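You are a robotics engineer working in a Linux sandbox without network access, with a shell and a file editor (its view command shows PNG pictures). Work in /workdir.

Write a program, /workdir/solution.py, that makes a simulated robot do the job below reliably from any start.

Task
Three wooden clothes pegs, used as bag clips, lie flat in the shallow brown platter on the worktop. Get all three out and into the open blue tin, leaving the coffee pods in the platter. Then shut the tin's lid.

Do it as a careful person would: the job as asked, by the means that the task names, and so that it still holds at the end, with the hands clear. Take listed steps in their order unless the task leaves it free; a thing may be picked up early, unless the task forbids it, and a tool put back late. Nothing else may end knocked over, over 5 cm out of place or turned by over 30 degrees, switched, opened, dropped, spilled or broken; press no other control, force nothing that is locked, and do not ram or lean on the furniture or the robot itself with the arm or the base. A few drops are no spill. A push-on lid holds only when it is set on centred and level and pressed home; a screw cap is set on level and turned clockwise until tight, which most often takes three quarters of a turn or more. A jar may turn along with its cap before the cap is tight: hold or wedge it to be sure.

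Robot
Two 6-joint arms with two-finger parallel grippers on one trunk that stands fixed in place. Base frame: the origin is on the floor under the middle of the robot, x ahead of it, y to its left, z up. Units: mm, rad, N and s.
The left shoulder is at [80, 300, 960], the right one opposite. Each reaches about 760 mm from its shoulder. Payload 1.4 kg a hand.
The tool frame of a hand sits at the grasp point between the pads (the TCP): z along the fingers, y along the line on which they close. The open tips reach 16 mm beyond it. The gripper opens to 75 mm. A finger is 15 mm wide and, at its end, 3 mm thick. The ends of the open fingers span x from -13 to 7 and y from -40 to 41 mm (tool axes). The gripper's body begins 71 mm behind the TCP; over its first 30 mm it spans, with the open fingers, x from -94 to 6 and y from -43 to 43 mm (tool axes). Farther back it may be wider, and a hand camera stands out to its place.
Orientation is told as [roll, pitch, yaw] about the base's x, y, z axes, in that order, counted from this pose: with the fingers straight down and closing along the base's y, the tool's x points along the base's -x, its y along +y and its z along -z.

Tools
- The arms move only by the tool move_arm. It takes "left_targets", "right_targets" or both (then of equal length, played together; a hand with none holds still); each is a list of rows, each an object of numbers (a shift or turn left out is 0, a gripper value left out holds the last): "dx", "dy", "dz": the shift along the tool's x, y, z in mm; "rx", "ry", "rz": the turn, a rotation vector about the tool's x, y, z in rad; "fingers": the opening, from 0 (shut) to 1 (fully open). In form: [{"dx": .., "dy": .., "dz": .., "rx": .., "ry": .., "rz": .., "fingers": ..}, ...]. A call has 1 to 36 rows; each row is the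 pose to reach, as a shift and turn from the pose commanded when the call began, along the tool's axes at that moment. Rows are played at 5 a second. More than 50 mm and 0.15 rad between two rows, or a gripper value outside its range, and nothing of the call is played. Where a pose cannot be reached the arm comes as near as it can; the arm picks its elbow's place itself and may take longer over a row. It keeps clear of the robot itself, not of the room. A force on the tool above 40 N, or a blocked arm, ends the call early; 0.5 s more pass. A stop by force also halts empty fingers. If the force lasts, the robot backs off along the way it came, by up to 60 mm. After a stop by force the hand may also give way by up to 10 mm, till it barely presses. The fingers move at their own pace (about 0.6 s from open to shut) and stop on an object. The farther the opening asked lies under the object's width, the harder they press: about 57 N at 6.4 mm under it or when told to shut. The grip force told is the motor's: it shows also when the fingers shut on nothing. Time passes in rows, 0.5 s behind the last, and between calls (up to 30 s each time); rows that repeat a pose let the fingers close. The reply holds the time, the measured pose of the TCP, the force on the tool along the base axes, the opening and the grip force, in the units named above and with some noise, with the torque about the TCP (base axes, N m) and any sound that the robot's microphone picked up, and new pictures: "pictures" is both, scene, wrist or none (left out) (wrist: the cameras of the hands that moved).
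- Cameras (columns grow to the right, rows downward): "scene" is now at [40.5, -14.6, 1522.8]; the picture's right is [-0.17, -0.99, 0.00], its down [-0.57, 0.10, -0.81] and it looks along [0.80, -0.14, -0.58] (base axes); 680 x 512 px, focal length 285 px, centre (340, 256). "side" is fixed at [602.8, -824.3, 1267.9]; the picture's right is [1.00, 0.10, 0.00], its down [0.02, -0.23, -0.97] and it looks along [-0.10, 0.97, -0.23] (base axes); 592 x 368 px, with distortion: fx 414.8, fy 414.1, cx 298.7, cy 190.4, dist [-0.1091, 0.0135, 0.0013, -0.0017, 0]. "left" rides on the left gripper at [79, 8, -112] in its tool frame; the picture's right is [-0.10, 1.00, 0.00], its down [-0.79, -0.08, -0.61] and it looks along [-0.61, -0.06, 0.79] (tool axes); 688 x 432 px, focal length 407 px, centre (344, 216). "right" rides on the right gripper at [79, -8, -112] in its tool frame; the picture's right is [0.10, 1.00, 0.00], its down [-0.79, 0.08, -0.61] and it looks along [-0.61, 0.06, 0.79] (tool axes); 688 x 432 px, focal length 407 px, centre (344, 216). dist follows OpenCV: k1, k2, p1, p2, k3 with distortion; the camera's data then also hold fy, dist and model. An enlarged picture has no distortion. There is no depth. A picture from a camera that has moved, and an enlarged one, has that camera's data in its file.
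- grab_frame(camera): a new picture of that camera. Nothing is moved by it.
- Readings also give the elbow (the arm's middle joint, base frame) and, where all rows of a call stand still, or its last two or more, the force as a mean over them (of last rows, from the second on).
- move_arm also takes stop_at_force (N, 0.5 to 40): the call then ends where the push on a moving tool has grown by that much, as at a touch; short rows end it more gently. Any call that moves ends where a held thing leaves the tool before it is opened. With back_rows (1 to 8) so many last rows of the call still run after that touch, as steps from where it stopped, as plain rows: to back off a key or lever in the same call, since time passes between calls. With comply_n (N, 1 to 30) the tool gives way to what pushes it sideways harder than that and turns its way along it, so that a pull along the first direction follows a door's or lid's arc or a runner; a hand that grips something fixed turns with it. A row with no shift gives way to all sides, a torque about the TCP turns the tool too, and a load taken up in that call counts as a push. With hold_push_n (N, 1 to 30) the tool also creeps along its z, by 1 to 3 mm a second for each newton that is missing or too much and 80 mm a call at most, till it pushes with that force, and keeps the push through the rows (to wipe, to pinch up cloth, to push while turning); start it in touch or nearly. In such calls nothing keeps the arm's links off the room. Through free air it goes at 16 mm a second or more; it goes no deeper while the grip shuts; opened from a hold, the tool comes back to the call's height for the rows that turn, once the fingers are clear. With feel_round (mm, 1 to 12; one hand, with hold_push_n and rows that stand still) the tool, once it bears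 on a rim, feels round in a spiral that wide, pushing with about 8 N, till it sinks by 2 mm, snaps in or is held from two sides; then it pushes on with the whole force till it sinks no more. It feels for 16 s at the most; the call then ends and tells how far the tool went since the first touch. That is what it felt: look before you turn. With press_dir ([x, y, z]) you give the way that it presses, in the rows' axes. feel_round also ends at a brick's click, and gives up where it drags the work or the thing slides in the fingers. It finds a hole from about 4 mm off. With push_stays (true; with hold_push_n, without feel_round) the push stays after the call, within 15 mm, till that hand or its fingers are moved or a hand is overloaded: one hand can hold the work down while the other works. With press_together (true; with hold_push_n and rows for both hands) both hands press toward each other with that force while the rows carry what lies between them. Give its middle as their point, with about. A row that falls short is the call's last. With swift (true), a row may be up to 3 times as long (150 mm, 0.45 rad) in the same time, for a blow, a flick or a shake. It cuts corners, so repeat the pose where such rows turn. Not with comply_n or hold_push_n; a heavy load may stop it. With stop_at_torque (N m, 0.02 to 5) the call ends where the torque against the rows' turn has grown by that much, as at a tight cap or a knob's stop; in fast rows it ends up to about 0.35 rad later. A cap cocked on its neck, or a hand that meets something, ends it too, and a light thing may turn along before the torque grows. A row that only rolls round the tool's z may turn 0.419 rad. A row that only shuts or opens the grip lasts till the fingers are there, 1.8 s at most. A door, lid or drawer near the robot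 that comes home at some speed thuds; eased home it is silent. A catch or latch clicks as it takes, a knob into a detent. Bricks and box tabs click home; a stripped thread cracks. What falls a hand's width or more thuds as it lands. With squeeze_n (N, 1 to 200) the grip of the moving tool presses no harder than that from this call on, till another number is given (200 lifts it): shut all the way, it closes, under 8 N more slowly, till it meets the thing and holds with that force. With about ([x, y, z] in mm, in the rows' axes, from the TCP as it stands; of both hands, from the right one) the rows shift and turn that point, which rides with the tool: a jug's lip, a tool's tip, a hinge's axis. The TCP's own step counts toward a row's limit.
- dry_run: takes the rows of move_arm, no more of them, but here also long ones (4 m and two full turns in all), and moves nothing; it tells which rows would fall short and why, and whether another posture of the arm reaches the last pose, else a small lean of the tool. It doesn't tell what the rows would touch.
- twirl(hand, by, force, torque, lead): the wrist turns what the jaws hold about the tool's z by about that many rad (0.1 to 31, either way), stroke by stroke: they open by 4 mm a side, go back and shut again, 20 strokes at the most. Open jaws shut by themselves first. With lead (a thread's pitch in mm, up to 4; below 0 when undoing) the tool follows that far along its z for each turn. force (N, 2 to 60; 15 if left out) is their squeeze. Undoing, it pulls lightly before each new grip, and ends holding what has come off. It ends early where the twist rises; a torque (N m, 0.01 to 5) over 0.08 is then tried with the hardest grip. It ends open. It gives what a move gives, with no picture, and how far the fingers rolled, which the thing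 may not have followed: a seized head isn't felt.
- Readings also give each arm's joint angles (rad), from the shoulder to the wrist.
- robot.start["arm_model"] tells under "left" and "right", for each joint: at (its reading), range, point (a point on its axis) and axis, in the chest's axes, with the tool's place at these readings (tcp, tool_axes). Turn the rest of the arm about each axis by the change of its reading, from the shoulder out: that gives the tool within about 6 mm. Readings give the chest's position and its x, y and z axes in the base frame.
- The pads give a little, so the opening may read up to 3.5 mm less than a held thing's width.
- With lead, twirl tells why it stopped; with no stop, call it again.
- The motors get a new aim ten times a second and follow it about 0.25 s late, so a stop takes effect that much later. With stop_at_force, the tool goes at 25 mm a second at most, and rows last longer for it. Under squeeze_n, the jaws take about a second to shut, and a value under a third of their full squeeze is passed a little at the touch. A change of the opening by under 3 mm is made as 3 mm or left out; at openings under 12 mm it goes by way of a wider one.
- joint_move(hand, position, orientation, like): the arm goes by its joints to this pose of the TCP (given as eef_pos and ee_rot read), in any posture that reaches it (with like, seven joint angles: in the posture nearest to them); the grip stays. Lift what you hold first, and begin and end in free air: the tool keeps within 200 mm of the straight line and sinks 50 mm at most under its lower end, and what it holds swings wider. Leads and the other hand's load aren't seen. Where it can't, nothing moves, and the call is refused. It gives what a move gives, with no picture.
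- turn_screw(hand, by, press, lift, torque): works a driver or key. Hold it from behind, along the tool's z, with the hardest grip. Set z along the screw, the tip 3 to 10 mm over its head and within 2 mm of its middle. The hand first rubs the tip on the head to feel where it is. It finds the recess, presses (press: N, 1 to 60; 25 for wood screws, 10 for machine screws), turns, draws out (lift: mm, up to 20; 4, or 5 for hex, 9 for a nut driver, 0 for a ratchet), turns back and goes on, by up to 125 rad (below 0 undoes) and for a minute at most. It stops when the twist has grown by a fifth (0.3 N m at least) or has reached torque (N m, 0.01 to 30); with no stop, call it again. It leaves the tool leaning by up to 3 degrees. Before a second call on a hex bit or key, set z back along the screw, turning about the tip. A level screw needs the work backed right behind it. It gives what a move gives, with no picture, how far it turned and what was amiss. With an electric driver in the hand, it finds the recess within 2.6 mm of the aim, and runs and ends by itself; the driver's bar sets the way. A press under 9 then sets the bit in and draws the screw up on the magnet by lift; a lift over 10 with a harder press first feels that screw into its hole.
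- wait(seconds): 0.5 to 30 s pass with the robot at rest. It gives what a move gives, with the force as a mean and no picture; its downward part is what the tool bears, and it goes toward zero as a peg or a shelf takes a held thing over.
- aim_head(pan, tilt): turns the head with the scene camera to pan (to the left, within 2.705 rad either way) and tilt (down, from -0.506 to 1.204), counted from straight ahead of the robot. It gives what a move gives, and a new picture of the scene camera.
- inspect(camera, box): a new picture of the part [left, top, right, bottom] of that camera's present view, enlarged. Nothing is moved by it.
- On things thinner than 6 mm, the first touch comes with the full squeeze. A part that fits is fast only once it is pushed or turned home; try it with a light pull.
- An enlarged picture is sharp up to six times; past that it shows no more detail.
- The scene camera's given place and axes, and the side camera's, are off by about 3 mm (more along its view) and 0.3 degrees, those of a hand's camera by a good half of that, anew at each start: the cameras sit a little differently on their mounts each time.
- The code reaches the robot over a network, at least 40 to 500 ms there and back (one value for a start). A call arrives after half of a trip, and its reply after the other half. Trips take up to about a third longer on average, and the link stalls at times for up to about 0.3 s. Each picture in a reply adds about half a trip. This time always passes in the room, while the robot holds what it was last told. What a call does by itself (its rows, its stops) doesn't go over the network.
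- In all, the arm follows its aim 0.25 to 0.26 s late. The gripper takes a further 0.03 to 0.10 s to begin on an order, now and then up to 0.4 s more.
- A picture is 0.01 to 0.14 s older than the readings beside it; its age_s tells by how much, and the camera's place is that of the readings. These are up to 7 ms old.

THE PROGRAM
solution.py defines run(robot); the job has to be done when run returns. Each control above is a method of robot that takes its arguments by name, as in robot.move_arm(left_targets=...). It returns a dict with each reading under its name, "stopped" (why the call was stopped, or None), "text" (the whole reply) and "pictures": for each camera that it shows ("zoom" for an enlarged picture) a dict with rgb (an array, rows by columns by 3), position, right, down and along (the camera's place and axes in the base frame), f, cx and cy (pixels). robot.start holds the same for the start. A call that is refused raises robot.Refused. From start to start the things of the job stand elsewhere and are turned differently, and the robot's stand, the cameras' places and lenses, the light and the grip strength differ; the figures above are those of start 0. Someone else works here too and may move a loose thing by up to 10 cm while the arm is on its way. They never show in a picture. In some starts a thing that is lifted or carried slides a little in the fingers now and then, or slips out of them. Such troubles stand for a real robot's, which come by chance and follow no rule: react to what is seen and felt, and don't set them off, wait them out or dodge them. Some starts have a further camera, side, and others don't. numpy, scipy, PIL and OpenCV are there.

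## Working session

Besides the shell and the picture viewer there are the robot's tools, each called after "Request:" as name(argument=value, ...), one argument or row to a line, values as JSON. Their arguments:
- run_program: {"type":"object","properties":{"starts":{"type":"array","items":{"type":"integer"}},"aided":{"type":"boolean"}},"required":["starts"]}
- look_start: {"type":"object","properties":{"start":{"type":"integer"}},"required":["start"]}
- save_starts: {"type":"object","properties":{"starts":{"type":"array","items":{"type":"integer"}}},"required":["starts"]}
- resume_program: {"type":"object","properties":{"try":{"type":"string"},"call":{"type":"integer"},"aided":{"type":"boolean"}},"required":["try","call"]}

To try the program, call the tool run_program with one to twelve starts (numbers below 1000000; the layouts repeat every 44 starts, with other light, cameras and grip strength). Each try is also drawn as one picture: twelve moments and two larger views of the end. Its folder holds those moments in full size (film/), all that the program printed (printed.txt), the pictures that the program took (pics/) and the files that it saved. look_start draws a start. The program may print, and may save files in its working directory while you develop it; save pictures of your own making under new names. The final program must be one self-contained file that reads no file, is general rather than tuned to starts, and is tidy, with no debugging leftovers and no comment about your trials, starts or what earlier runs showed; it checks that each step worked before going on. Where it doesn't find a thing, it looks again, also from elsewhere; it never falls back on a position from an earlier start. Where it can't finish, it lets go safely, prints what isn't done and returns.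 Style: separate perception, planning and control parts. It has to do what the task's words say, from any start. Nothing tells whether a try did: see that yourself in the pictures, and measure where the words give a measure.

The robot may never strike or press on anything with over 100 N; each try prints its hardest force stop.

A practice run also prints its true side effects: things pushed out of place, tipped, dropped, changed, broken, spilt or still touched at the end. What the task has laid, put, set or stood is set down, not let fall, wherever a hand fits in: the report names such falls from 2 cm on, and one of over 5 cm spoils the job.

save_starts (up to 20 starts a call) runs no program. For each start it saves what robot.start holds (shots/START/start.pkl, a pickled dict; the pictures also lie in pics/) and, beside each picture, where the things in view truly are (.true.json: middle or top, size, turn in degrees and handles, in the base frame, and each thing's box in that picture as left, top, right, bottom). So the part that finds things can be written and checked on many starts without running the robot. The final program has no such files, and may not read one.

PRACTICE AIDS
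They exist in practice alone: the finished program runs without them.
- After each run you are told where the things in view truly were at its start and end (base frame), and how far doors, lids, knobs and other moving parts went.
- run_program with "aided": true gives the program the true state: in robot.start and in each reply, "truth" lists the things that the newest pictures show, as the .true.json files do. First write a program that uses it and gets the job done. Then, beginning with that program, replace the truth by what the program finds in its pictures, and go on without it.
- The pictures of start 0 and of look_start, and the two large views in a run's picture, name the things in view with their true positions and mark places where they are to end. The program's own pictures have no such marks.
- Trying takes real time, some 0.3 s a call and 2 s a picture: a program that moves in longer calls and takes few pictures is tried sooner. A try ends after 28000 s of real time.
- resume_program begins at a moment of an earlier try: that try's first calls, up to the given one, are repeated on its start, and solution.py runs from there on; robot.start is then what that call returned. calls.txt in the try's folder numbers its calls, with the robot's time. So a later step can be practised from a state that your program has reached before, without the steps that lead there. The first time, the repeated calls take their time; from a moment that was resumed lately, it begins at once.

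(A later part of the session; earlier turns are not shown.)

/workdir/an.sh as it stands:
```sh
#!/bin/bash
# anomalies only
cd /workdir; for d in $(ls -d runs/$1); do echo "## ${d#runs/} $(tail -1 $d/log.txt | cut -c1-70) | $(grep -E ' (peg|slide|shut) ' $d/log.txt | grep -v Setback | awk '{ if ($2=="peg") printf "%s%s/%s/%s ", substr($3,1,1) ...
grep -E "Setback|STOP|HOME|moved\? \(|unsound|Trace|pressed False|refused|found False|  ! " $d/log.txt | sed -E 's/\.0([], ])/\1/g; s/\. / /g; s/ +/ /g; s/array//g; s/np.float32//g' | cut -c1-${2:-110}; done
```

Request:
run_program(
  starts=[184,360,181,182,183,185,186,187,188,190,191,192],
)

```text
start 184: the program ran to its end; ended at 646 s after 526 calls; force stops 0; side effects: none; picture: runs/059_start184/film.png
truly, at the start (base frame, mm): clothes peg middle [755.0, 45.0, 891.0], turned 0.0 degrees; soda tin middle [591.0, 23.0, 937.0], turned 71.0 degrees; clothes peg middle [752.0, 5.0, 891.0], turned 0.0 degrees; clothes peg middle [784.0, -48.0, 891.0], turned 8.0 degrees; soda tin lid middle [534.0, 43.0, 1040.0], turned to 105.0 degrees (shut 0.0, open 105.0); coffee maker switch middle [796.0, 410.0, 898.0], turned to -10.0 degrees (shut -10.0, open 10.0); sink left door middle [575.0, -328.0, 494.0], turned to 0.0 degrees (shut 0.0, open 105.0); baking cupboard door middle [575.0, 362.0, 494.0], turned to 0.0 degrees (shut 0.0, open 105.0)
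truly, at the end (base frame, mm): clothes peg middle [590.0, 13.0, 889.0], turned 68.0 degrees; soda tin middle [592.0, 18.0, 937.0], turned 72.0 degrees; clothes peg middle [619.0, 3.0, 889.0], turned 72.0 degrees; clothes peg middle [592.0, 28.0, 899.0], turned -4.0 degrees; soda tin lid middle [593.0, 18.0, 1000.0], turned to -0.0 degrees (shut 0.0, open 105.0)
truly, parts that move: soda tin lid turns from 0 (shut) to 105 (open) degrees: 105 at the start, -0 to 105 on the way, -0 at the end; coffee maker switch turns from -10 (shut) to 10 (open) degrees: -10 at the start, -10 to -10 on the way, -10 at the end; sink left door turns from 0 (shut) to 105 (open) degrees: 0 at the start, 0 to 0 on the way, 0 at the end; baking cupboard door turns from 0 (shut) to 105 (open) degrees: 0 at the start, 0 to 0 on the way, 0 at the end; pod machine lid turns from 0 (shut) to 100 (open) degrees: -0 at the start, -0 to -0 on the way, -0 at the end; cutlery drawer slides from 0 (shut) to 368 (open) mm: 0 at the start, 0 to 0 on the way, 0 at the end

start 360: the program ran to its end; ended at 774 s after 530 calls; force stops 0; side effects: none; picture: runs/059_start360/film.png
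truly, at the start (base frame, mm): clothes peg middle [755.0, 45.0, 891.0], turned 0.0 degrees; soda tin middle [591.0, 23.0, 937.0], turned 71.0 degrees; clothes peg middle [752.0, 5.0, 891.0], turned 0.0 degrees; clothes peg middle [784.0, -48.0, 891.0], turned 8.0 degrees; soda tin lid middle [534.0, 43.0, 1040.0], turned to 105.0 degrees (shut 0.0, open 105.0); coffee maker switch middle [796.0, 410.0, 898.0], turned to -10.0 degrees (shut -10.0, open 10.0); sink left door middle [575.0, -328.0, 494.0], turned to 0.0 degrees (shut 0.0, open 105.0); baking cupboard door middle [575.0, 362.0, 494.0], turned to 0.0 degrees (shut 0.0, open 105.0)
truly, at the end (base frame, mm): clothes peg middle [601.0, 16.0, 889.0], turned 62.0 degrees; soda tin middle [595.0, 20.0, 937.0], turned 68.0 degrees; clothes peg middle [615.0, 3.0, 889.0], turned 61.0 degrees; clothes peg middle [580.0, -8.0, 900.0], turned -32.0 degrees; soda tin lid middle [596.0, 19.0, 1000.0], turned to -0.0 degrees (shut 0.0, open 105.0)
truly, parts that move: soda tin lid turns from 0 (shut) to 105 (open) degrees: 105 at the start, -0 to 105 on the way, -0 at the end; coffee maker switch turns from -10 (shut) to 10 (open) degrees: -10 at the start, -10 to -10 on the way, -10 at the end; sink left door turns from 0 (shut) to 105 (open) degrees: 0 at the start, 0 to 0 on the way, 0 at the end; baking cupboard door turns from 0 (shut) to 105 (open) degrees: 0 at the start, 0 to 0 on the way, 0 at the end; pod machine lid turns from 0 (shut) to 100 (open) degrees: -0 at the start, -0 to -0 on the way, -0 at the end; cutlery drawer slides from 0 (shut) to 368 (open) mm: 0 at the start, 0 to 0 on the way, 0 at the end

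start 181: the program ran to its end; ended at 381 s after 420 calls; force stops 0; side effects: none; picture: runs/059_start181/film.png
truly, at the start (base frame, mm): clothes peg middle [605.0, -105.0, 891.0], turned 0.0 degrees; soda tin middle [429.0, -113.0, 937.0], turned 140.0 degrees; clothes peg middle [602.0, -145.0, 891.0], turned 0.0 degrees; clothes peg middle [634.0, -198.0, 891.0], turned 8.0 degrees; soda tin lid middle [390.0, -160.0, 1040.0], turned to 105.0 degrees (shut 0.0, open 105.0); coffee maker switch middle [646.0, 260.0, 898.0], turned to -10.0 degrees (shut -10.0, open 10.0); cutlery drawer middle [600.0, -138.0, 728.0], slid to 0.0 (shut 0.0, open 368.0); platter middle [660.0, -130.0, 899.0], turned 0.0 degrees; baking cupboard door middle [425.0, 212.0, 494.0], turned to 0.0 degrees (shut 0.0, open 105.0); coffee pod middle [671.0, -100.0, 897.0], turned 0.0 degrees; coffee pad middle [700.0, 450.0, 899.0], turned 0.0 degrees; coffee pod middle [700.0, -150.0, 897.0], turned 0.0 degrees; coffee jug middle [701.0, 312.0, 1010.0], turned 150.0 degrees; sink left door middle [425.0, -478.0, 494.0], turned to 0.0 degrees (shut 0.0, open 105.0)
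truly, at the end (base frame, mm): clothes peg middle [429.0, -122.0, 890.0], turned -45.0 degrees; soda tin middle [440.0, -116.0, 937.0], turned 139.0 degrees; clothes peg middle [456.0, -104.0, 890.0], turned -39.0 degrees; clothes peg middle [445.0, -111.0, 889.0], turned -40.0 degrees; soda tin lid middle [441.0, -115.0, 1000.0], turned to -0.0 degrees (shut 0.0, open 105.0); coffee maker switch middle [646.0, 260.0, 898.0], turned to -10.0 degrees (shut -10.0, open 10.0)
truly, parts that move: soda tin lid turns from 0 (shut) to 105 (open) degrees: 105 at the start, -0 to 105 on the way, -0 at the end; coffee maker switch turns from -10 (shut) to 10 (open) degrees: -10 at the start, -10 to -10 on the way, -10 at the end; cutlery drawer slides from 0 (shut) to 368 (open) mm: 0 at the start, 0 to 0 on the way, 0 at the end; baking cupboard door turns from 0 (shut) to 105 (open) degrees: 0 at the start, 0 to 0 on the way, 0 at the end; sink left door turns from 0 (shut) to 105 (open) degrees: 0 at the start, 0 to 0 on the way, 0 at the end; pod machine lid turns from 0 (shut) to 100 (open) degrees: -0 at the start, -0 to -0 on the way, -0 at the end; kettle lid turns from 0 (shut) to 82 (open) degrees: -0 at the start, -0 to -0 on the way, -0 at the end; pod coffee machine cup key slides from 0 (shut) to 3 (open) mm: -0 at the start, -0 to -0 on the way, -0 at the end

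start 182: the program ran to its end; ended at 380 s after 405 calls; force stops 0; side effects: none; picture: runs/059_start182/film.png
truly, at the start (base frame, mm): clothes peg middle [605.0, -5.0, 891.0], turned 0.0 degrees; soda tin middle [422.0, 102.0, 937.0], turned -171.0 degrees; clothes peg middle [602.0, -45.0, 891.0], turned 0.0 degrees; clothes peg middle [634.0, -98.0, 891.0], turned 8.0 degrees; soda tin lid middle [432.0, 42.0, 1040.0], turned to 105.0 degrees (shut 0.0, open 105.0); coffee maker switch middle [646.0, 360.0, 898.0], turned to -10.0 degrees (shut -10.0, open 10.0); baking cupboard door middle [425.0, 312.0, 494.0], turned to 0.0 degrees (shut 0.0, open 105.0); sink left door middle [425.0, -378.0, 494.0], turned to 0.0 degrees (shut 0.0, open 105.0); cutlery drawer middle [600.0, -38.0, 728.0], slid to 0.0 (shut 0.0, open 368.0); coffee jug middle [701.0, 412.0, 1010.0], turned 150.0 degrees; platter middle [660.0, -30.0, 899.0], turned 0.0 degrees
truly, at the end (base frame, mm): clothes peg middle [418.0, 84.0, 890.0], turned 12.0 degrees; soda tin middle [422.0, 102.0, 937.0], turned -170.0 degrees; clothes peg middle [416.0, 100.0, 896.0], turned 4.0 degrees; clothes peg middle [415.0, 114.0, 890.0], turned -5.0 degrees; soda tin lid middle [422.0, 103.0, 1000.0], turned to -0.0 degrees (shut 0.0, open 105.0); coffee maker switch middle [646.0, 360.0, 898.0], turned to -10.0 degrees (shut -10.0, open 10.0)
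truly, parts that move: soda tin lid turns from 0 (shut) to 105 (open) degrees: 105 at the start, -0 to 105 on the way, -0 at the end; coffee maker switch turns from -10 (shut) to 10 (open) degrees: -10 at the start, -10 to -10 on the way, -10 at the end; baking cupboard door turns from 0 (shut) to 105 (open) degrees: 0 at the start, 0 to 0 on the way, 0 at the end; sink left door turns from 0 (shut) to 105 (open) degrees: 0 at the start, 0 to 0 on the way, 0 at the end; cutlery drawer slides from 0 (shut) to 368 (open) mm: 0 at the start, 0 to 0 on the way, 0 at the end; pod machine lid turns from 0 (shut) to 100 (open) degrees: -0 at the start, -0 to -0 on the way, -0 at the end; kettle lid turns from 0 (shut) to 82 (open) degrees: -0 at the start, -0 to -0 on the way, -0 at the end; pod coffee machine cup key slides from 0 (shut) to 3 (open) mm: -0 at the start, -0 to -0 on the way, -0 at the end

start 183: the program ran to its end; ended at 390 s after 389 calls; force stops 0; side effects: none; picture: runs/059_start183/film.png
truly, at the start (base frame, mm): clothes peg middle [605.0, -5.0, 891.0], turned 0.0 degrees; soda tin middle [427.0, 126.0, 937.0], turned -167.0 degrees; clothes peg middle [602.0, -45.0, 891.0], turned 0.0 degrees; clothes peg middle [634.0, -98.0, 891.0], turned 8.0 degrees; soda tin lid middle [441.0, 67.0, 1040.0], turned to 105.0 degrees (shut 0.0, open 105.0); coffee maker switch middle [646.0, 360.0, 898.0], turned to -10.0 degrees (shut -10.0, open 10.0); baking cupboard door middle [425.0, 312.0, 494.0], turned to 0.0 degrees (shut 0.0, open 105.0); sink left door middle [425.0, -378.0, 494.0], turned to 0.0 degrees (shut 0.0, open 105.0); cutlery drawer middle [600.0, -38.0, 728.0], slid to 0.0 (shut 0.0, open 368.0);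 coffee jug middle [701.0, 412.0, 1010.0], turned 150.0 degrees; platter middle [660.0, -30.0, 899.0], turned 0.0 degrees
truly, at the end (base frame, mm): clothes peg middle [418.0, 119.0, 889.0], turned 23.0 degrees; soda tin middle [426.0, 117.0, 937.0], turned -160.0 degrees; clothes peg middle [429.0, 96.0, 889.0], turned 27.0 degrees; clothes peg middle [426.0, 119.0, 899.0], turned 22.0 degrees; soda tin lid middle [426.0, 118.0, 1000.0], turned to -0.0 degrees (shut 0.0, open 105.0); coffee maker switch middle [646.0, 360.0, 898.0], turned to -10.0 degrees (shut -10.0, open 10.0)
truly, parts that move: soda tin lid turns from 0 (shut) to 105 (open) degrees: 105 at the start, -0 to 105 on the way, -0 at the end; coffee maker switch turns from -10 (shut) to 10 (open) degrees: -10 at the start, -10 to -10 on the way, -10 at the end; baking cupboard door turns from 0 (shut) to 105 (open) degrees: 0 at the start, 0 to 0 on the way, 0 at the end; sink left door turns from 0 (shut) to 105 (open) degrees: 0 at the start, 0 to 0 on the way, 0 at the end; cutlery drawer slides from 0 (shut) to 368 (open) mm: 0 at the start, 0 to 0 on the way, 0 at the end; pod machine lid turns from 0 (shut) to 100 (open) degrees: -0 at the start, -0 to -0 on the way, -0 at the end; kettle lid turns from 0 (shut) to 82 (open) degrees: -0 at the start, -0 to -0 on the way, -0 at the end; pod coffee machine cup key slides from 0 (shut) to 3 (open) mm: -0 at the start, -0 to -0 on the way, -0 at the end

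start 185: the program ran to its end; ended at 363 s after 380 calls; force stops 0; side effects: none; picture: runs/059_start185/film.png
truly, at the start (base frame, mm): clothes peg middle [605.0, -105.0, 891.0], turned 0.0 degrees; soda tin middle [457.0, 84.0, 937.0], turned 0.0 degrees; clothes peg middle [602.0, -145.0, 891.0], turned 0.0 degrees; clothes peg middle [634.0, -198.0, 891.0], turned 8.0 degrees; soda tin lid middle [457.0, 145.0, 1040.0], turned to 105.0 degrees (shut 0.0, open 105.0); coffee maker switch middle [646.0, 260.0, 898.0], turned to -10.0 degrees (shut -10.0, open 10.0); cutlery drawer middle [600.0, -138.0, 728.0], slid to 0.0 (shut 0.0, open 368.0); platter middle [660.0, -130.0, 899.0], turned 0.0 degrees; baking cupboard door middle [425.0, 212.0, 494.0], turned to 0.0 degrees (shut 0.0, open 105.0); coffee pod middle [671.0, -100.0, 897.0], turned 0.0 degrees; coffee pad middle [700.0, 450.0, 899.0], turned 0.0 degrees; coffee jug middle [701.0, 312.0, 1010.0], turned 150.0 degrees; coffee pod middle [700.0, -150.0, 897.0], turned 0.0 degrees; sink left door middle [425.0, -478.0, 494.0], turned to 0.0 degrees (shut 0.0, open 105.0)
truly, at the end (base frame, mm): clothes peg middle [448.0, 89.0, 889.0], turned -2.0 degrees; soda tin middle [456.0, 86.0, 937.0], turned -3.0 degrees; clothes peg middle [459.0, 55.0, 889.0], turned 0.0 degrees; clothes peg middle [448.0, 104.0, 890.0], turned -8.0 degrees; soda tin lid middle [455.0, 85.0, 1000.0], turned to -0.0 degrees (shut 0.0, open 105.0); coffee maker switch middle [646.0, 260.0, 898.0], turned to -10.0 degrees (shut -10.0, open 10.0)
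truly, parts that move: soda tin lid turns from 0 (shut) to 105 (open) degrees: 105 at the start, -0 to 105 on the way, -0 at the end; coffee maker switch turns from -10 (shut) to 10 (open) degrees: -10 at the start, -10 to -10 on the way, -10 at the end; cutlery drawer slides from 0 (shut) to 368 (open) mm: 0 at the start, 0 to 0 on the way, 0 at the end; baking cupboard door turns from 0 (shut) to 105 (open) degrees: 0 at the start, 0 to 0 on the way, 0 at the end; sink left door turns from 0 (shut) to 105 (open) degrees: 0 at the start, 0 to 0 on the way, 0 at the end; pod machine lid turns from 0 (shut) to 100 (open) degrees: -0 at the start, -0 to -0 on the way, -0 at the end; pod coffee machine cup key slides from 0 (shut) to 3 (open) mm: -0 at the start, -0 to -0 on the way, -0 at the end; kettle lid turns from 0 (shut) to 82 (open) degrees: -0 at the start, -0 to -0 on the way, -0 at the end

start 186: the program ran to its end; ended at 435 s after 420 calls; force stops 0; side effects: none; picture: runs/059_start186/film.png
truly, at the start (base frame, mm): clothes peg middle [605.0, 45.0, 891.0], turned 0.0 degrees; soda tin middle [433.0, 262.0, 937.0], turned 3.0 degrees; clothes peg middle [602.0, 5.0, 891.0], turned 0.0 degrees; clothes peg middle [634.0, -48.0, 891.0], turned 8.0 degrees; soda tin lid middle [430.0, 323.0, 1040.0], turned to 105.0 degrees (shut 0.0, open 105.0); sink left door middle [425.0, -328.0, 494.0], turned to 0.0 degrees (shut 0.0, open 105.0); baking cupboard door middle [425.0, 362.0, 494.0], turned to 0.0 degrees (shut 0.0, open 105.0); coffee jug middle [701.0, 462.0, 1010.0], turned 150.0 degrees
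truly, at the end (base frame, mm): clothes peg middle [426.0, 292.0, 889.0], turned 7.0 degrees; soda tin middle [434.0, 261.0, 937.0], turned 3.0 degrees; clothes peg middle [433.0, 261.0, 889.0], turned -13.0 degrees; clothes peg middle [436.0, 280.0, 894.0], turned 4.0 degrees; soda tin lid middle [434.0, 260.0, 1000.0], turned to -0.0 degrees (shut 0.0, open 105.0); coffee maker switch middle [646.0, 410.0, 898.0], turned to -10.0 degrees (shut -10.0, open 10.0)
truly, parts that move: soda tin lid turns from 0 (shut) to 105 (open) degrees: 105 at the start, -0 to 105 on the way, -0 at the end; sink left door turns from 0 (shut) to 105 (open) degrees: 0 at the start, 0 to 0 on the way, 0 at the end; baking cupboard door turns from 0 (shut) to 105 (open) degrees: 0 at the start, 0 to 0 on the way, 0 at the end; coffee maker switch turns from -10 (shut) to 10 (open) degrees: -10 at the start, -10 to -10 on the way, -10 at the end; pod machine lid turns from 0 (shut) to 100 (open) degrees: -0 at the start, -0 to -0 on the way, -0 at the end; cutlery drawer slides from 0 (shut) to 368 (open) mm: 0 at the start, 0 to 0 on the way, 0 at the end; kettle lid turns from 0 (shut) to 82 (open) degrees: -0 at the start, -0 to -0 on the way, -0 at the end; pod coffee machine cup key slides from 0 (shut) to 3 (open) mm: -0 at the start, -0 to -0 on the way, -0 at the end

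start 187: the program ran to its end; ended at 384 s after 365 calls; force stops 0; side effects: none; picture: runs/059_start187/film.png
truly, at the start (base frame, mm): clothes peg middle [605.0, 95.0, 891.0], turned 0.0 degrees; soda tin middle [419.0, 227.0, 937.0], turned 75.0 degrees; clothes peg middle [602.0, 55.0, 891.0], turned 0.0 degrees; clothes peg middle [634.0, 2.0, 891.0], turned 8.0 degrees; soda tin lid middle [360.0, 242.0, 1040.0], turned to 105.0 degrees (shut 0.0, open 105.0); coffee maker switch middle [646.0, 460.0, 898.0], turned to -10.0 degrees (shut -10.0, open 10.0); sink left door middle [425.0, -278.0, 494.0], turned to 0.0 degrees (shut 0.0, open 105.0); baking cupboard door middle [425.0, 412.0, 494.0], turned to 0.0 degrees (shut 0.0, open 105.0)
truly, at the end (base frame, mm): clothes peg middle [411.0, 236.0, 890.0], turned -108.0 degrees; soda tin middle [420.0, 228.0, 937.0], turned 75.0 degrees; clothes peg middle [439.0, 217.0, 890.0], turned 84.0 degrees; clothes peg middle [426.0, 228.0, 889.0], turned -101.0 degrees; soda tin lid middle [422.0, 227.0, 1000.0], turned to -0.0 degrees (shut 0.0, open 105.0); coffee maker switch middle [646.0, 460.0, 898.0], turned to -10.0 degrees (shut -10.0, open 10.0)
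truly, parts that move: soda tin lid turns from 0 (shut) to 105 (open) degrees: 105 at the start, -0 to 105 on the way, -0 at the end; coffee maker switch turns from -10 (shut) to 10 (open) degrees: -10 at the start, -10 to -10 on the way, -10 at the end; sink left door turns from 0 (shut) to 105 (open) degrees: 0 at the start, 0 to 0 on the way, 0 at the end; baking cupboard door turns from 0 (shut) to 105 (open) degrees: 0 at the start, 0 to 0 on the way, 0 at the end; pod machine lid turns from 0 (shut) to 100 (open) degrees: -0 at the start, -0 to -0 on the way, -0 at the end; cutlery drawer slides from 0 (shut) to 368 (open) mm: 0 at the start, 0 to 0 on the way, 0 at the end; pod coffee machine cup key slides from 0 (shut) to 3 (open) mm: -0 at the start, -0 to -0 on the way, -0 at the end; kettle lid turns from 0 (shut) to 82 (open) degrees: -0 at the start, -0 to -0 on the way, -0 at the end

start 188: the program ran to its end; ended at 430 s after 315 calls; force stops 0; side effects: none; picture: runs/059_start188/film.png
truly, at the start (base frame, mm): clothes peg middle [605.0, -5.0, 891.0], turned 0.0 degrees; soda tin middle [459.0, 224.0, 937.0], turned -4.0 degrees; clothes peg middle [602.0, -45.0, 891.0], turned 0.0 degrees; clothes peg middle [634.0, -98.0, 891.0], turned 8.0 degrees; soda tin lid middle [463.0, 285.0, 1040.0], turned to 105.0 degrees (shut 0.0, open 105.0); coffee maker switch middle [646.0, 360.0, 898.0], turned to -10.0 degrees (shut -10.0, open 10.0); sink left door middle [425.0, -378.0, 494.0], turned to 0.0 degrees (shut 0.0, open 105.0); baking cupboard door middle [425.0, 312.0, 494.0], turned to 0.0 degrees (shut 0.0, open 105.0); cutlery drawer middle [600.0, -38.0, 728.0], slid to 0.0 (shut 0.0, open 368.0); platter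 middle [660.0, -30.0, 899.0], turned 0.0 degrees; coffee pod middle [671.0, 0.0, 897.0], turned 0.0 degrees
truly, at the end (base frame, mm): clothes peg middle [454.0, 224.0, 899.0], turned -3.0 degrees; soda tin middle [460.0, 223.0, 937.0], turned -4.0 degrees; clothes peg middle [457.0, 224.0, 889.0], turned -2.0 degrees; clothes peg middle [464.0, 192.0, 890.0], turned -4.0 degrees; soda tin lid middle [460.0, 222.0, 1000.0], turned to -0.0 degrees (shut 0.0, open 105.0); coffee maker switch middle [646.0, 360.0, 898.0], turned to -10.0 degrees (shut -10.0, open 10.0)
truly, parts that move: soda tin lid turns from 0 (shut) to 105 (open) degrees: 105 at the start, -0 to 105 on the way, -0 at the end; coffee maker switch turns from -10 (shut) to 10 (open) degrees: -10 at the start, -10 to -10 on the way, -10 at the end; sink left door turns from 0 (shut) to 105 (open) degrees: 0 at the start, 0 to 0 on the way, 0 at the end; baking cupboard door turns from 0 (shut) to 105 (open) degrees: 0 at the start, 0 to 0 on the way, 0 at the end; cutlery drawer slides from 0 (shut) to 368 (open) mm: 0 at the start, 0 to 0 on the way, 0 at the end; pod machine lid turns from 0 (shut) to 100 (open) degrees: -0 at the start, -0 to -0 on the way, -0 at the end; pod coffee machine cup key slides from 0 (shut) to 3 (open) mm: -0 at the start, -0 to -0 on the way, -0 at the end; kettle lid turns from 0 (shut) to 82 (open) degrees: -0 at the start, -0 to -0 on the way, -0 at the end

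start 190: the program ran to its end; ended at 474 s after 349 calls; force stops 0; side effects: none; picture: runs/059_start190/film.png
truly, at the start (base frame, mm): clothes peg middle [605.0, -5.0, 891.0], turned 0.0 degrees; soda tin middle [499.0, 178.0, 937.0], turned 86.0 degrees; clothes peg middle [602.0, -45.0, 891.0], turned 0.0 degrees; clothes peg middle [634.0, -98.0, 891.0], turned 8.0 degrees; soda tin lid middle [438.0, 182.0, 1040.0], turned to 105.0 degrees (shut 0.0, open 105.0); baking cupboard door middle [425.0, 312.0, 494.0], turned to 0.0 degrees (shut 0.0, open 105.0); sink left door middle [425.0, -378.0, 494.0], turned to 0.0 degrees (shut 0.0, open 105.0); cutlery drawer middle [600.0, -38.0, 728.0], slid to 0.0 (shut 0.0, open 368.0); coffee jug middle [701.0, 412.0, 1010.0], turned 150.0 degrees; platter middle [660.0, -30.0, 899.0], turned 0.0 degrees
truly, at the end (base frame, mm): clothes peg middle [481.0, 170.0, 889.0], turned -104.0 degrees; soda tin middle [498.0, 164.0, 937.0], turned 89.0 degrees; clothes peg middle [505.0, 165.0, 889.0], turned -98.0 degrees; clothes peg middle [498.0, 162.0, 899.0], turned -18.0 degrees; soda tin lid middle [499.0, 164.0, 1000.0], turned to -0.0 degrees (shut 0.0, open 105.0); coffee maker switch middle [646.0, 360.0, 898.0], turned to -10.0 degrees (shut -10.0, open 10.0)
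truly, parts that move: soda tin lid turns from 0 (shut) to 105 (open) degrees: 105 at the start, -0 to 105 on the way, -0 at the end; baking cupboard door turns from 0 (shut) to 105 (open) degrees: 0 at the start, 0 to 0 on the way, 0 at the end; sink left door turns from 0 (shut) to 105 (open) degrees: 0 at the start, 0 to 0 on the way, 0 at the end; cutlery drawer slides from 0 (shut) to 368 (open) mm: 0 at the start, 0 to 0 on the way, 0 at the end; coffee maker switch turns from -10 (shut) to 10 (open) degrees: -10 at the start, -10 to -10 on the way, -10 at the end; pod machine lid turns from 0 (shut) to 100 (open) degrees: -0 at the start, -0 to -0 on the way, -0 at the end; pod coffee machine cup key slides from 0 (shut) to 3 (open) mm: -0 at the start, -0 to -0 on the way, -0 at the end; kettle lid turns from 0 (shut) to 82 (open) degrees: -0 at the start, -0 to -0 on the way, -0 at the end

start 191: the program ran to its end; ended at 450 s after 345 calls; force stops 0; side effects: none; picture: runs/059_start191/film.png
truly, at the start (base frame, mm): clothes peg middle [605.0, -5.0, 891.0], turned 0.0 degrees; soda tin middle [455.0, 190.0, 937.0], turned 9.0 degrees; clothes peg middle [602.0, -45.0, 891.0], turned 0.0 degrees; clothes peg middle [634.0, -98.0, 891.0], turned 8.0 degrees; soda tin lid middle [446.0, 250.0, 1040.0], turned to 105.0 degrees (shut 0.0, open 105.0); coffee maker switch middle [646.0, 360.0, 898.0], turned to -10.0 degrees (shut -10.0, open 10.0); baking cupboard door middle [425.0, 312.0, 494.0], turned to 0.0 degrees (shut 0.0, open 105.0); sink left door middle [425.0, -378.0, 494.0], turned to 0.0 degrees (shut 0.0, open 105.0); cutlery drawer middle [600.0, -38.0, 728.0], slid to 0.0 (shut 0.0, open 368.0); coffee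 jug middle [701.0, 412.0, 1010.0], turned 150.0 degrees; platter middle [660.0, -30.0, 899.0], turned 0.0 degrees
truly, at the end (base frame, mm): clothes peg middle [456.0, 190.0, 889.0], turned 3.0 degrees; soda tin middle [456.0, 190.0, 937.0], turned 9.0 degrees; clothes peg middle [450.0, 175.0, 889.0], turned 8.0 degrees; clothes peg middle [447.0, 219.0, 890.0], turned 12.0 degrees; soda tin lid middle [456.0, 188.0, 1000.0], turned to -0.0 degrees (shut 0.0, open 105.0); coffee maker switch middle [646.0, 360.0, 898.0], turned to -10.0 degrees (shut -10.0, open 10.0)
truly, parts that move: soda tin lid turns from 0 (shut) to 105 (open) degrees: 105 at the start, -0 to 105 on the way, -0 at the end; coffee maker switch turns from -10 (shut) to 10 (open) degrees: -10 at the start, -10 to -10 on the way, -10 at the end; baking cupboard door turns from 0 (shut) to 105 (open) degrees: 0 at the start, 0 to 0 on the way, 0 at the end; sink left door turns from 0 (shut) to 105 (open) degrees: 0 at the start, 0 to 0 on the way, 0 at the end; cutlery drawer slides from 0 (shut) to 368 (open) mm: 0 at the start, 0 to 0 on the way, 0 at the end; pod machine lid turns from 0 (shut) to 100 (open) degrees: -0 at the start, -0 to -0 on the way, -0 at the end; pod coffee machine cup key slides from 0 (shut) to 3 (open) mm: -0 at the start, -0 to -0 on the way, -0 at the end; kettle lid turns from 0 (shut) to 82 (open) degrees: -0 at the start, -0 to -0 on the way, -0 at the end

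start 192: the program ran to its end; ended at 396 s after 353 calls; force stops 0; side effects: none; picture: runs/059_start192/film.png
truly, at the start (base frame, mm): clothes peg middle [705.0, -105.0, 891.0], turned 0.0 degrees; soda tin middle [532.0, -82.0, 937.0], turned 9.0 degrees; clothes peg middle [702.0, -145.0, 891.0], turned 0.0 degrees; clothes peg middle [734.0, -198.0, 891.0], turned 8.0 degrees; soda tin lid middle [522.0, -22.0, 1040.0], turned to 105.0 degrees (shut 0.0, open 105.0); coffee maker switch middle [746.0, 260.0, 898.0], turned to -10.0 degrees (shut -10.0, open 10.0); cutlery drawer middle [700.0, -138.0, 728.0], slid to 0.0 (shut 0.0, open 368.0); platter middle [760.0, -130.0, 899.0], turned 0.0 degrees; baking cupboard door middle [525.0, 212.0, 494.0], turned to 0.0 degrees (shut 0.0, open 105.0); coffee pod middle [771.0, -100.0, 897.0], turned 0.0 degrees; coffee pad middle [800.0, 450.0, 899.0], turned 0.0 degrees; coffee jug middle [801.0, 312.0, 1010.0], turned 150.0 degrees; coffee pod middle [800.0, -150.0, 897.0], turned 0.0 degrees; sink left door middle [525.0, -478.0, 494.0], turned to 0.0 degrees (shut 0.0, open 105.0)
truly, at the end (base frame, mm): clothes peg middle [532.0, -76.0, 899.0], turned 12.0 degrees; soda tin middle [535.0, -83.0, 937.0], turned 10.0 degrees; clothes peg middle [541.0, -93.0, 890.0], turned 18.0 degrees; clothes peg middle [526.0, -77.0, 889.0], turned 14.0 degrees; soda tin lid middle [535.0, -85.0, 1000.0], turned to -0.0 degrees (shut 0.0, open 105.0)
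truly, parts that move: soda tin lid turns from 0 (shut) to 105 (open) degrees: 105 at the start, -0 to 105 on the way, -0 at the end; coffee maker switch turns from -10 (shut) to 10 (open) degrees: -10 at the start, -10 to -10 on the way, -10 at the end; cutlery drawer slides from 0 (shut) to 368 (open) mm: 0 at the start, 0 to 0 on the way, 0 at the end; baking cupboard door turns from 0 (shut) to 105 (open) degrees: 0 at the start, 0 to 0 on the way, 0 at the end; sink left door turns from 0 (shut) to 105 (open) degrees: 0 at the start, 0 to 0 on the way, 0 at the end; pod machine lid turns from 0 (shut) to 100 (open) degrees: -0 at the start, -0 to -0 on the way, -0 at the end; pod coffee machine cup key slides from 0 (shut) to 3 (open) mm: -0 at the start, -0 to -0 on the way, -0 at the end; kettle lid turns from 0 (shut) to 82 (open) degrees: -0 at the start, -0 to -0 on the way, -0 at the end
```

```bash
cd /workdir && ./an.sh '059*' 170; grep -h lookalikes runs/059*/log.txt | cut -c1-120
```

```text
## 059_start181 379 The pegs are in the tin and its lid is shut. | r4/82/33 r215/118/35 l223/258/73 Lr5 
372 ! 409 right hand out of reach, approached as far as the arm can: row 1 (row 1: joint 4 at its end (1 is at the shoulder); short by 8 mm and 0 rad)
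372 ! 410 right hand out of reach, approached as far as the arm can: row 1 (row 1: joint 4 at its end (1 is at the shoulder); short by 6 mm and 0.017 rad)
## 059_start182 378 The pegs are in the tin and its lid is shut. | r4/262/39 r1/231/41 r2/280/39 Ll9 
## 059_start183 388 The pegs are in the tin and its lid is shut. | r4/314/42 l126/59/31 r1/319/41 Ll15 
## 059_start184 644 The pegs are in the tin and its lid is shut. | St Sp r17/263/70 r8/334/70 r15/409/97 Sp St Ll213 
## 059_start185 361 The pegs are in the tin and its lid is shut. | l10/60/31 l64/61/30 r2/271/42 Ll5 
## 059_start186 433 The pegs are in the tin and its lid is shut. | l10/53/29 l0/68/33 l0/69/33 l0/63/31 l41/70/29 Ll5 
38 Setback: the peg is not where it was
194 Setback: the fingers did not get the peg
## 059_start187 382 The pegs are in the tin and its lid is shut. | l5/55/29 l0/126/34 l0/126/34 Ll4 
## 059_start188 427 The pegs are in the tin and its lid is shut. | l1/58/30 l0/68/32 l142/56/30 Ll5 
## 059_start190 471 The pegs are in the tin and its lid is shut. | l4/103/37 l1/122/38 l162/183/52 Ll6 
459 ! 338 left hand out of reach, approached as far as the arm can: row 1 (row 1: joint 4 at its end (1 is at the shoulder); short by 8 mm and 0 rad)
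460 ! 339 left hand out of reach, approached as far as the arm can: row 1 (row 1: joint 4 at its end (1 is at the shoulder); short by 8 mm and 0 rad)
## 059_start191 446 The pegs are in the tin and its lid is shut. | l1/62/29 l0/74/33 l92/59/30 Ll5 
## 059_start192 394 The pegs are in the tin and its lid is shut. | r6/132/37 r9/183/39 r39/180/39 r124/145/39 Lr19 
54 ! 32 right hand out of reach, approached as far as the arm can: row 2 (row 2: the arm is stretched; short by 3 mm and 0.017 rad)
54 Setback: the arm did not get there: out of reach
## 059_start360 771 The pegs are in the tin and its lid is shut. | St St Sp r22/162/39 r8/216/40 r17/257/71 Sp St Ll194 
67 moved? (([ 19.5, -86.9]), 4, 105) [4340, 231, 14779]
67 Setback: the tin has been moved
7    lookalikes [[652.0, -378.0]] [0.31]
6    lookalikes [[373.0, -10.0]] [0.29]
6    lookalikes [] []
8    lookalikes [[779.0, -271.0], [514.0, -134.0], [765.0, -179.0]] [0.36, 0.28, 0.25]
6    lookalikes [] []
6    lookalikes [] []
6    lookalikes [] []
7    lookalikes [] []
7    lookalikes [] []
7    lookalikes [] []
8    lookalikes [] []
8    lookalikes [] []
```

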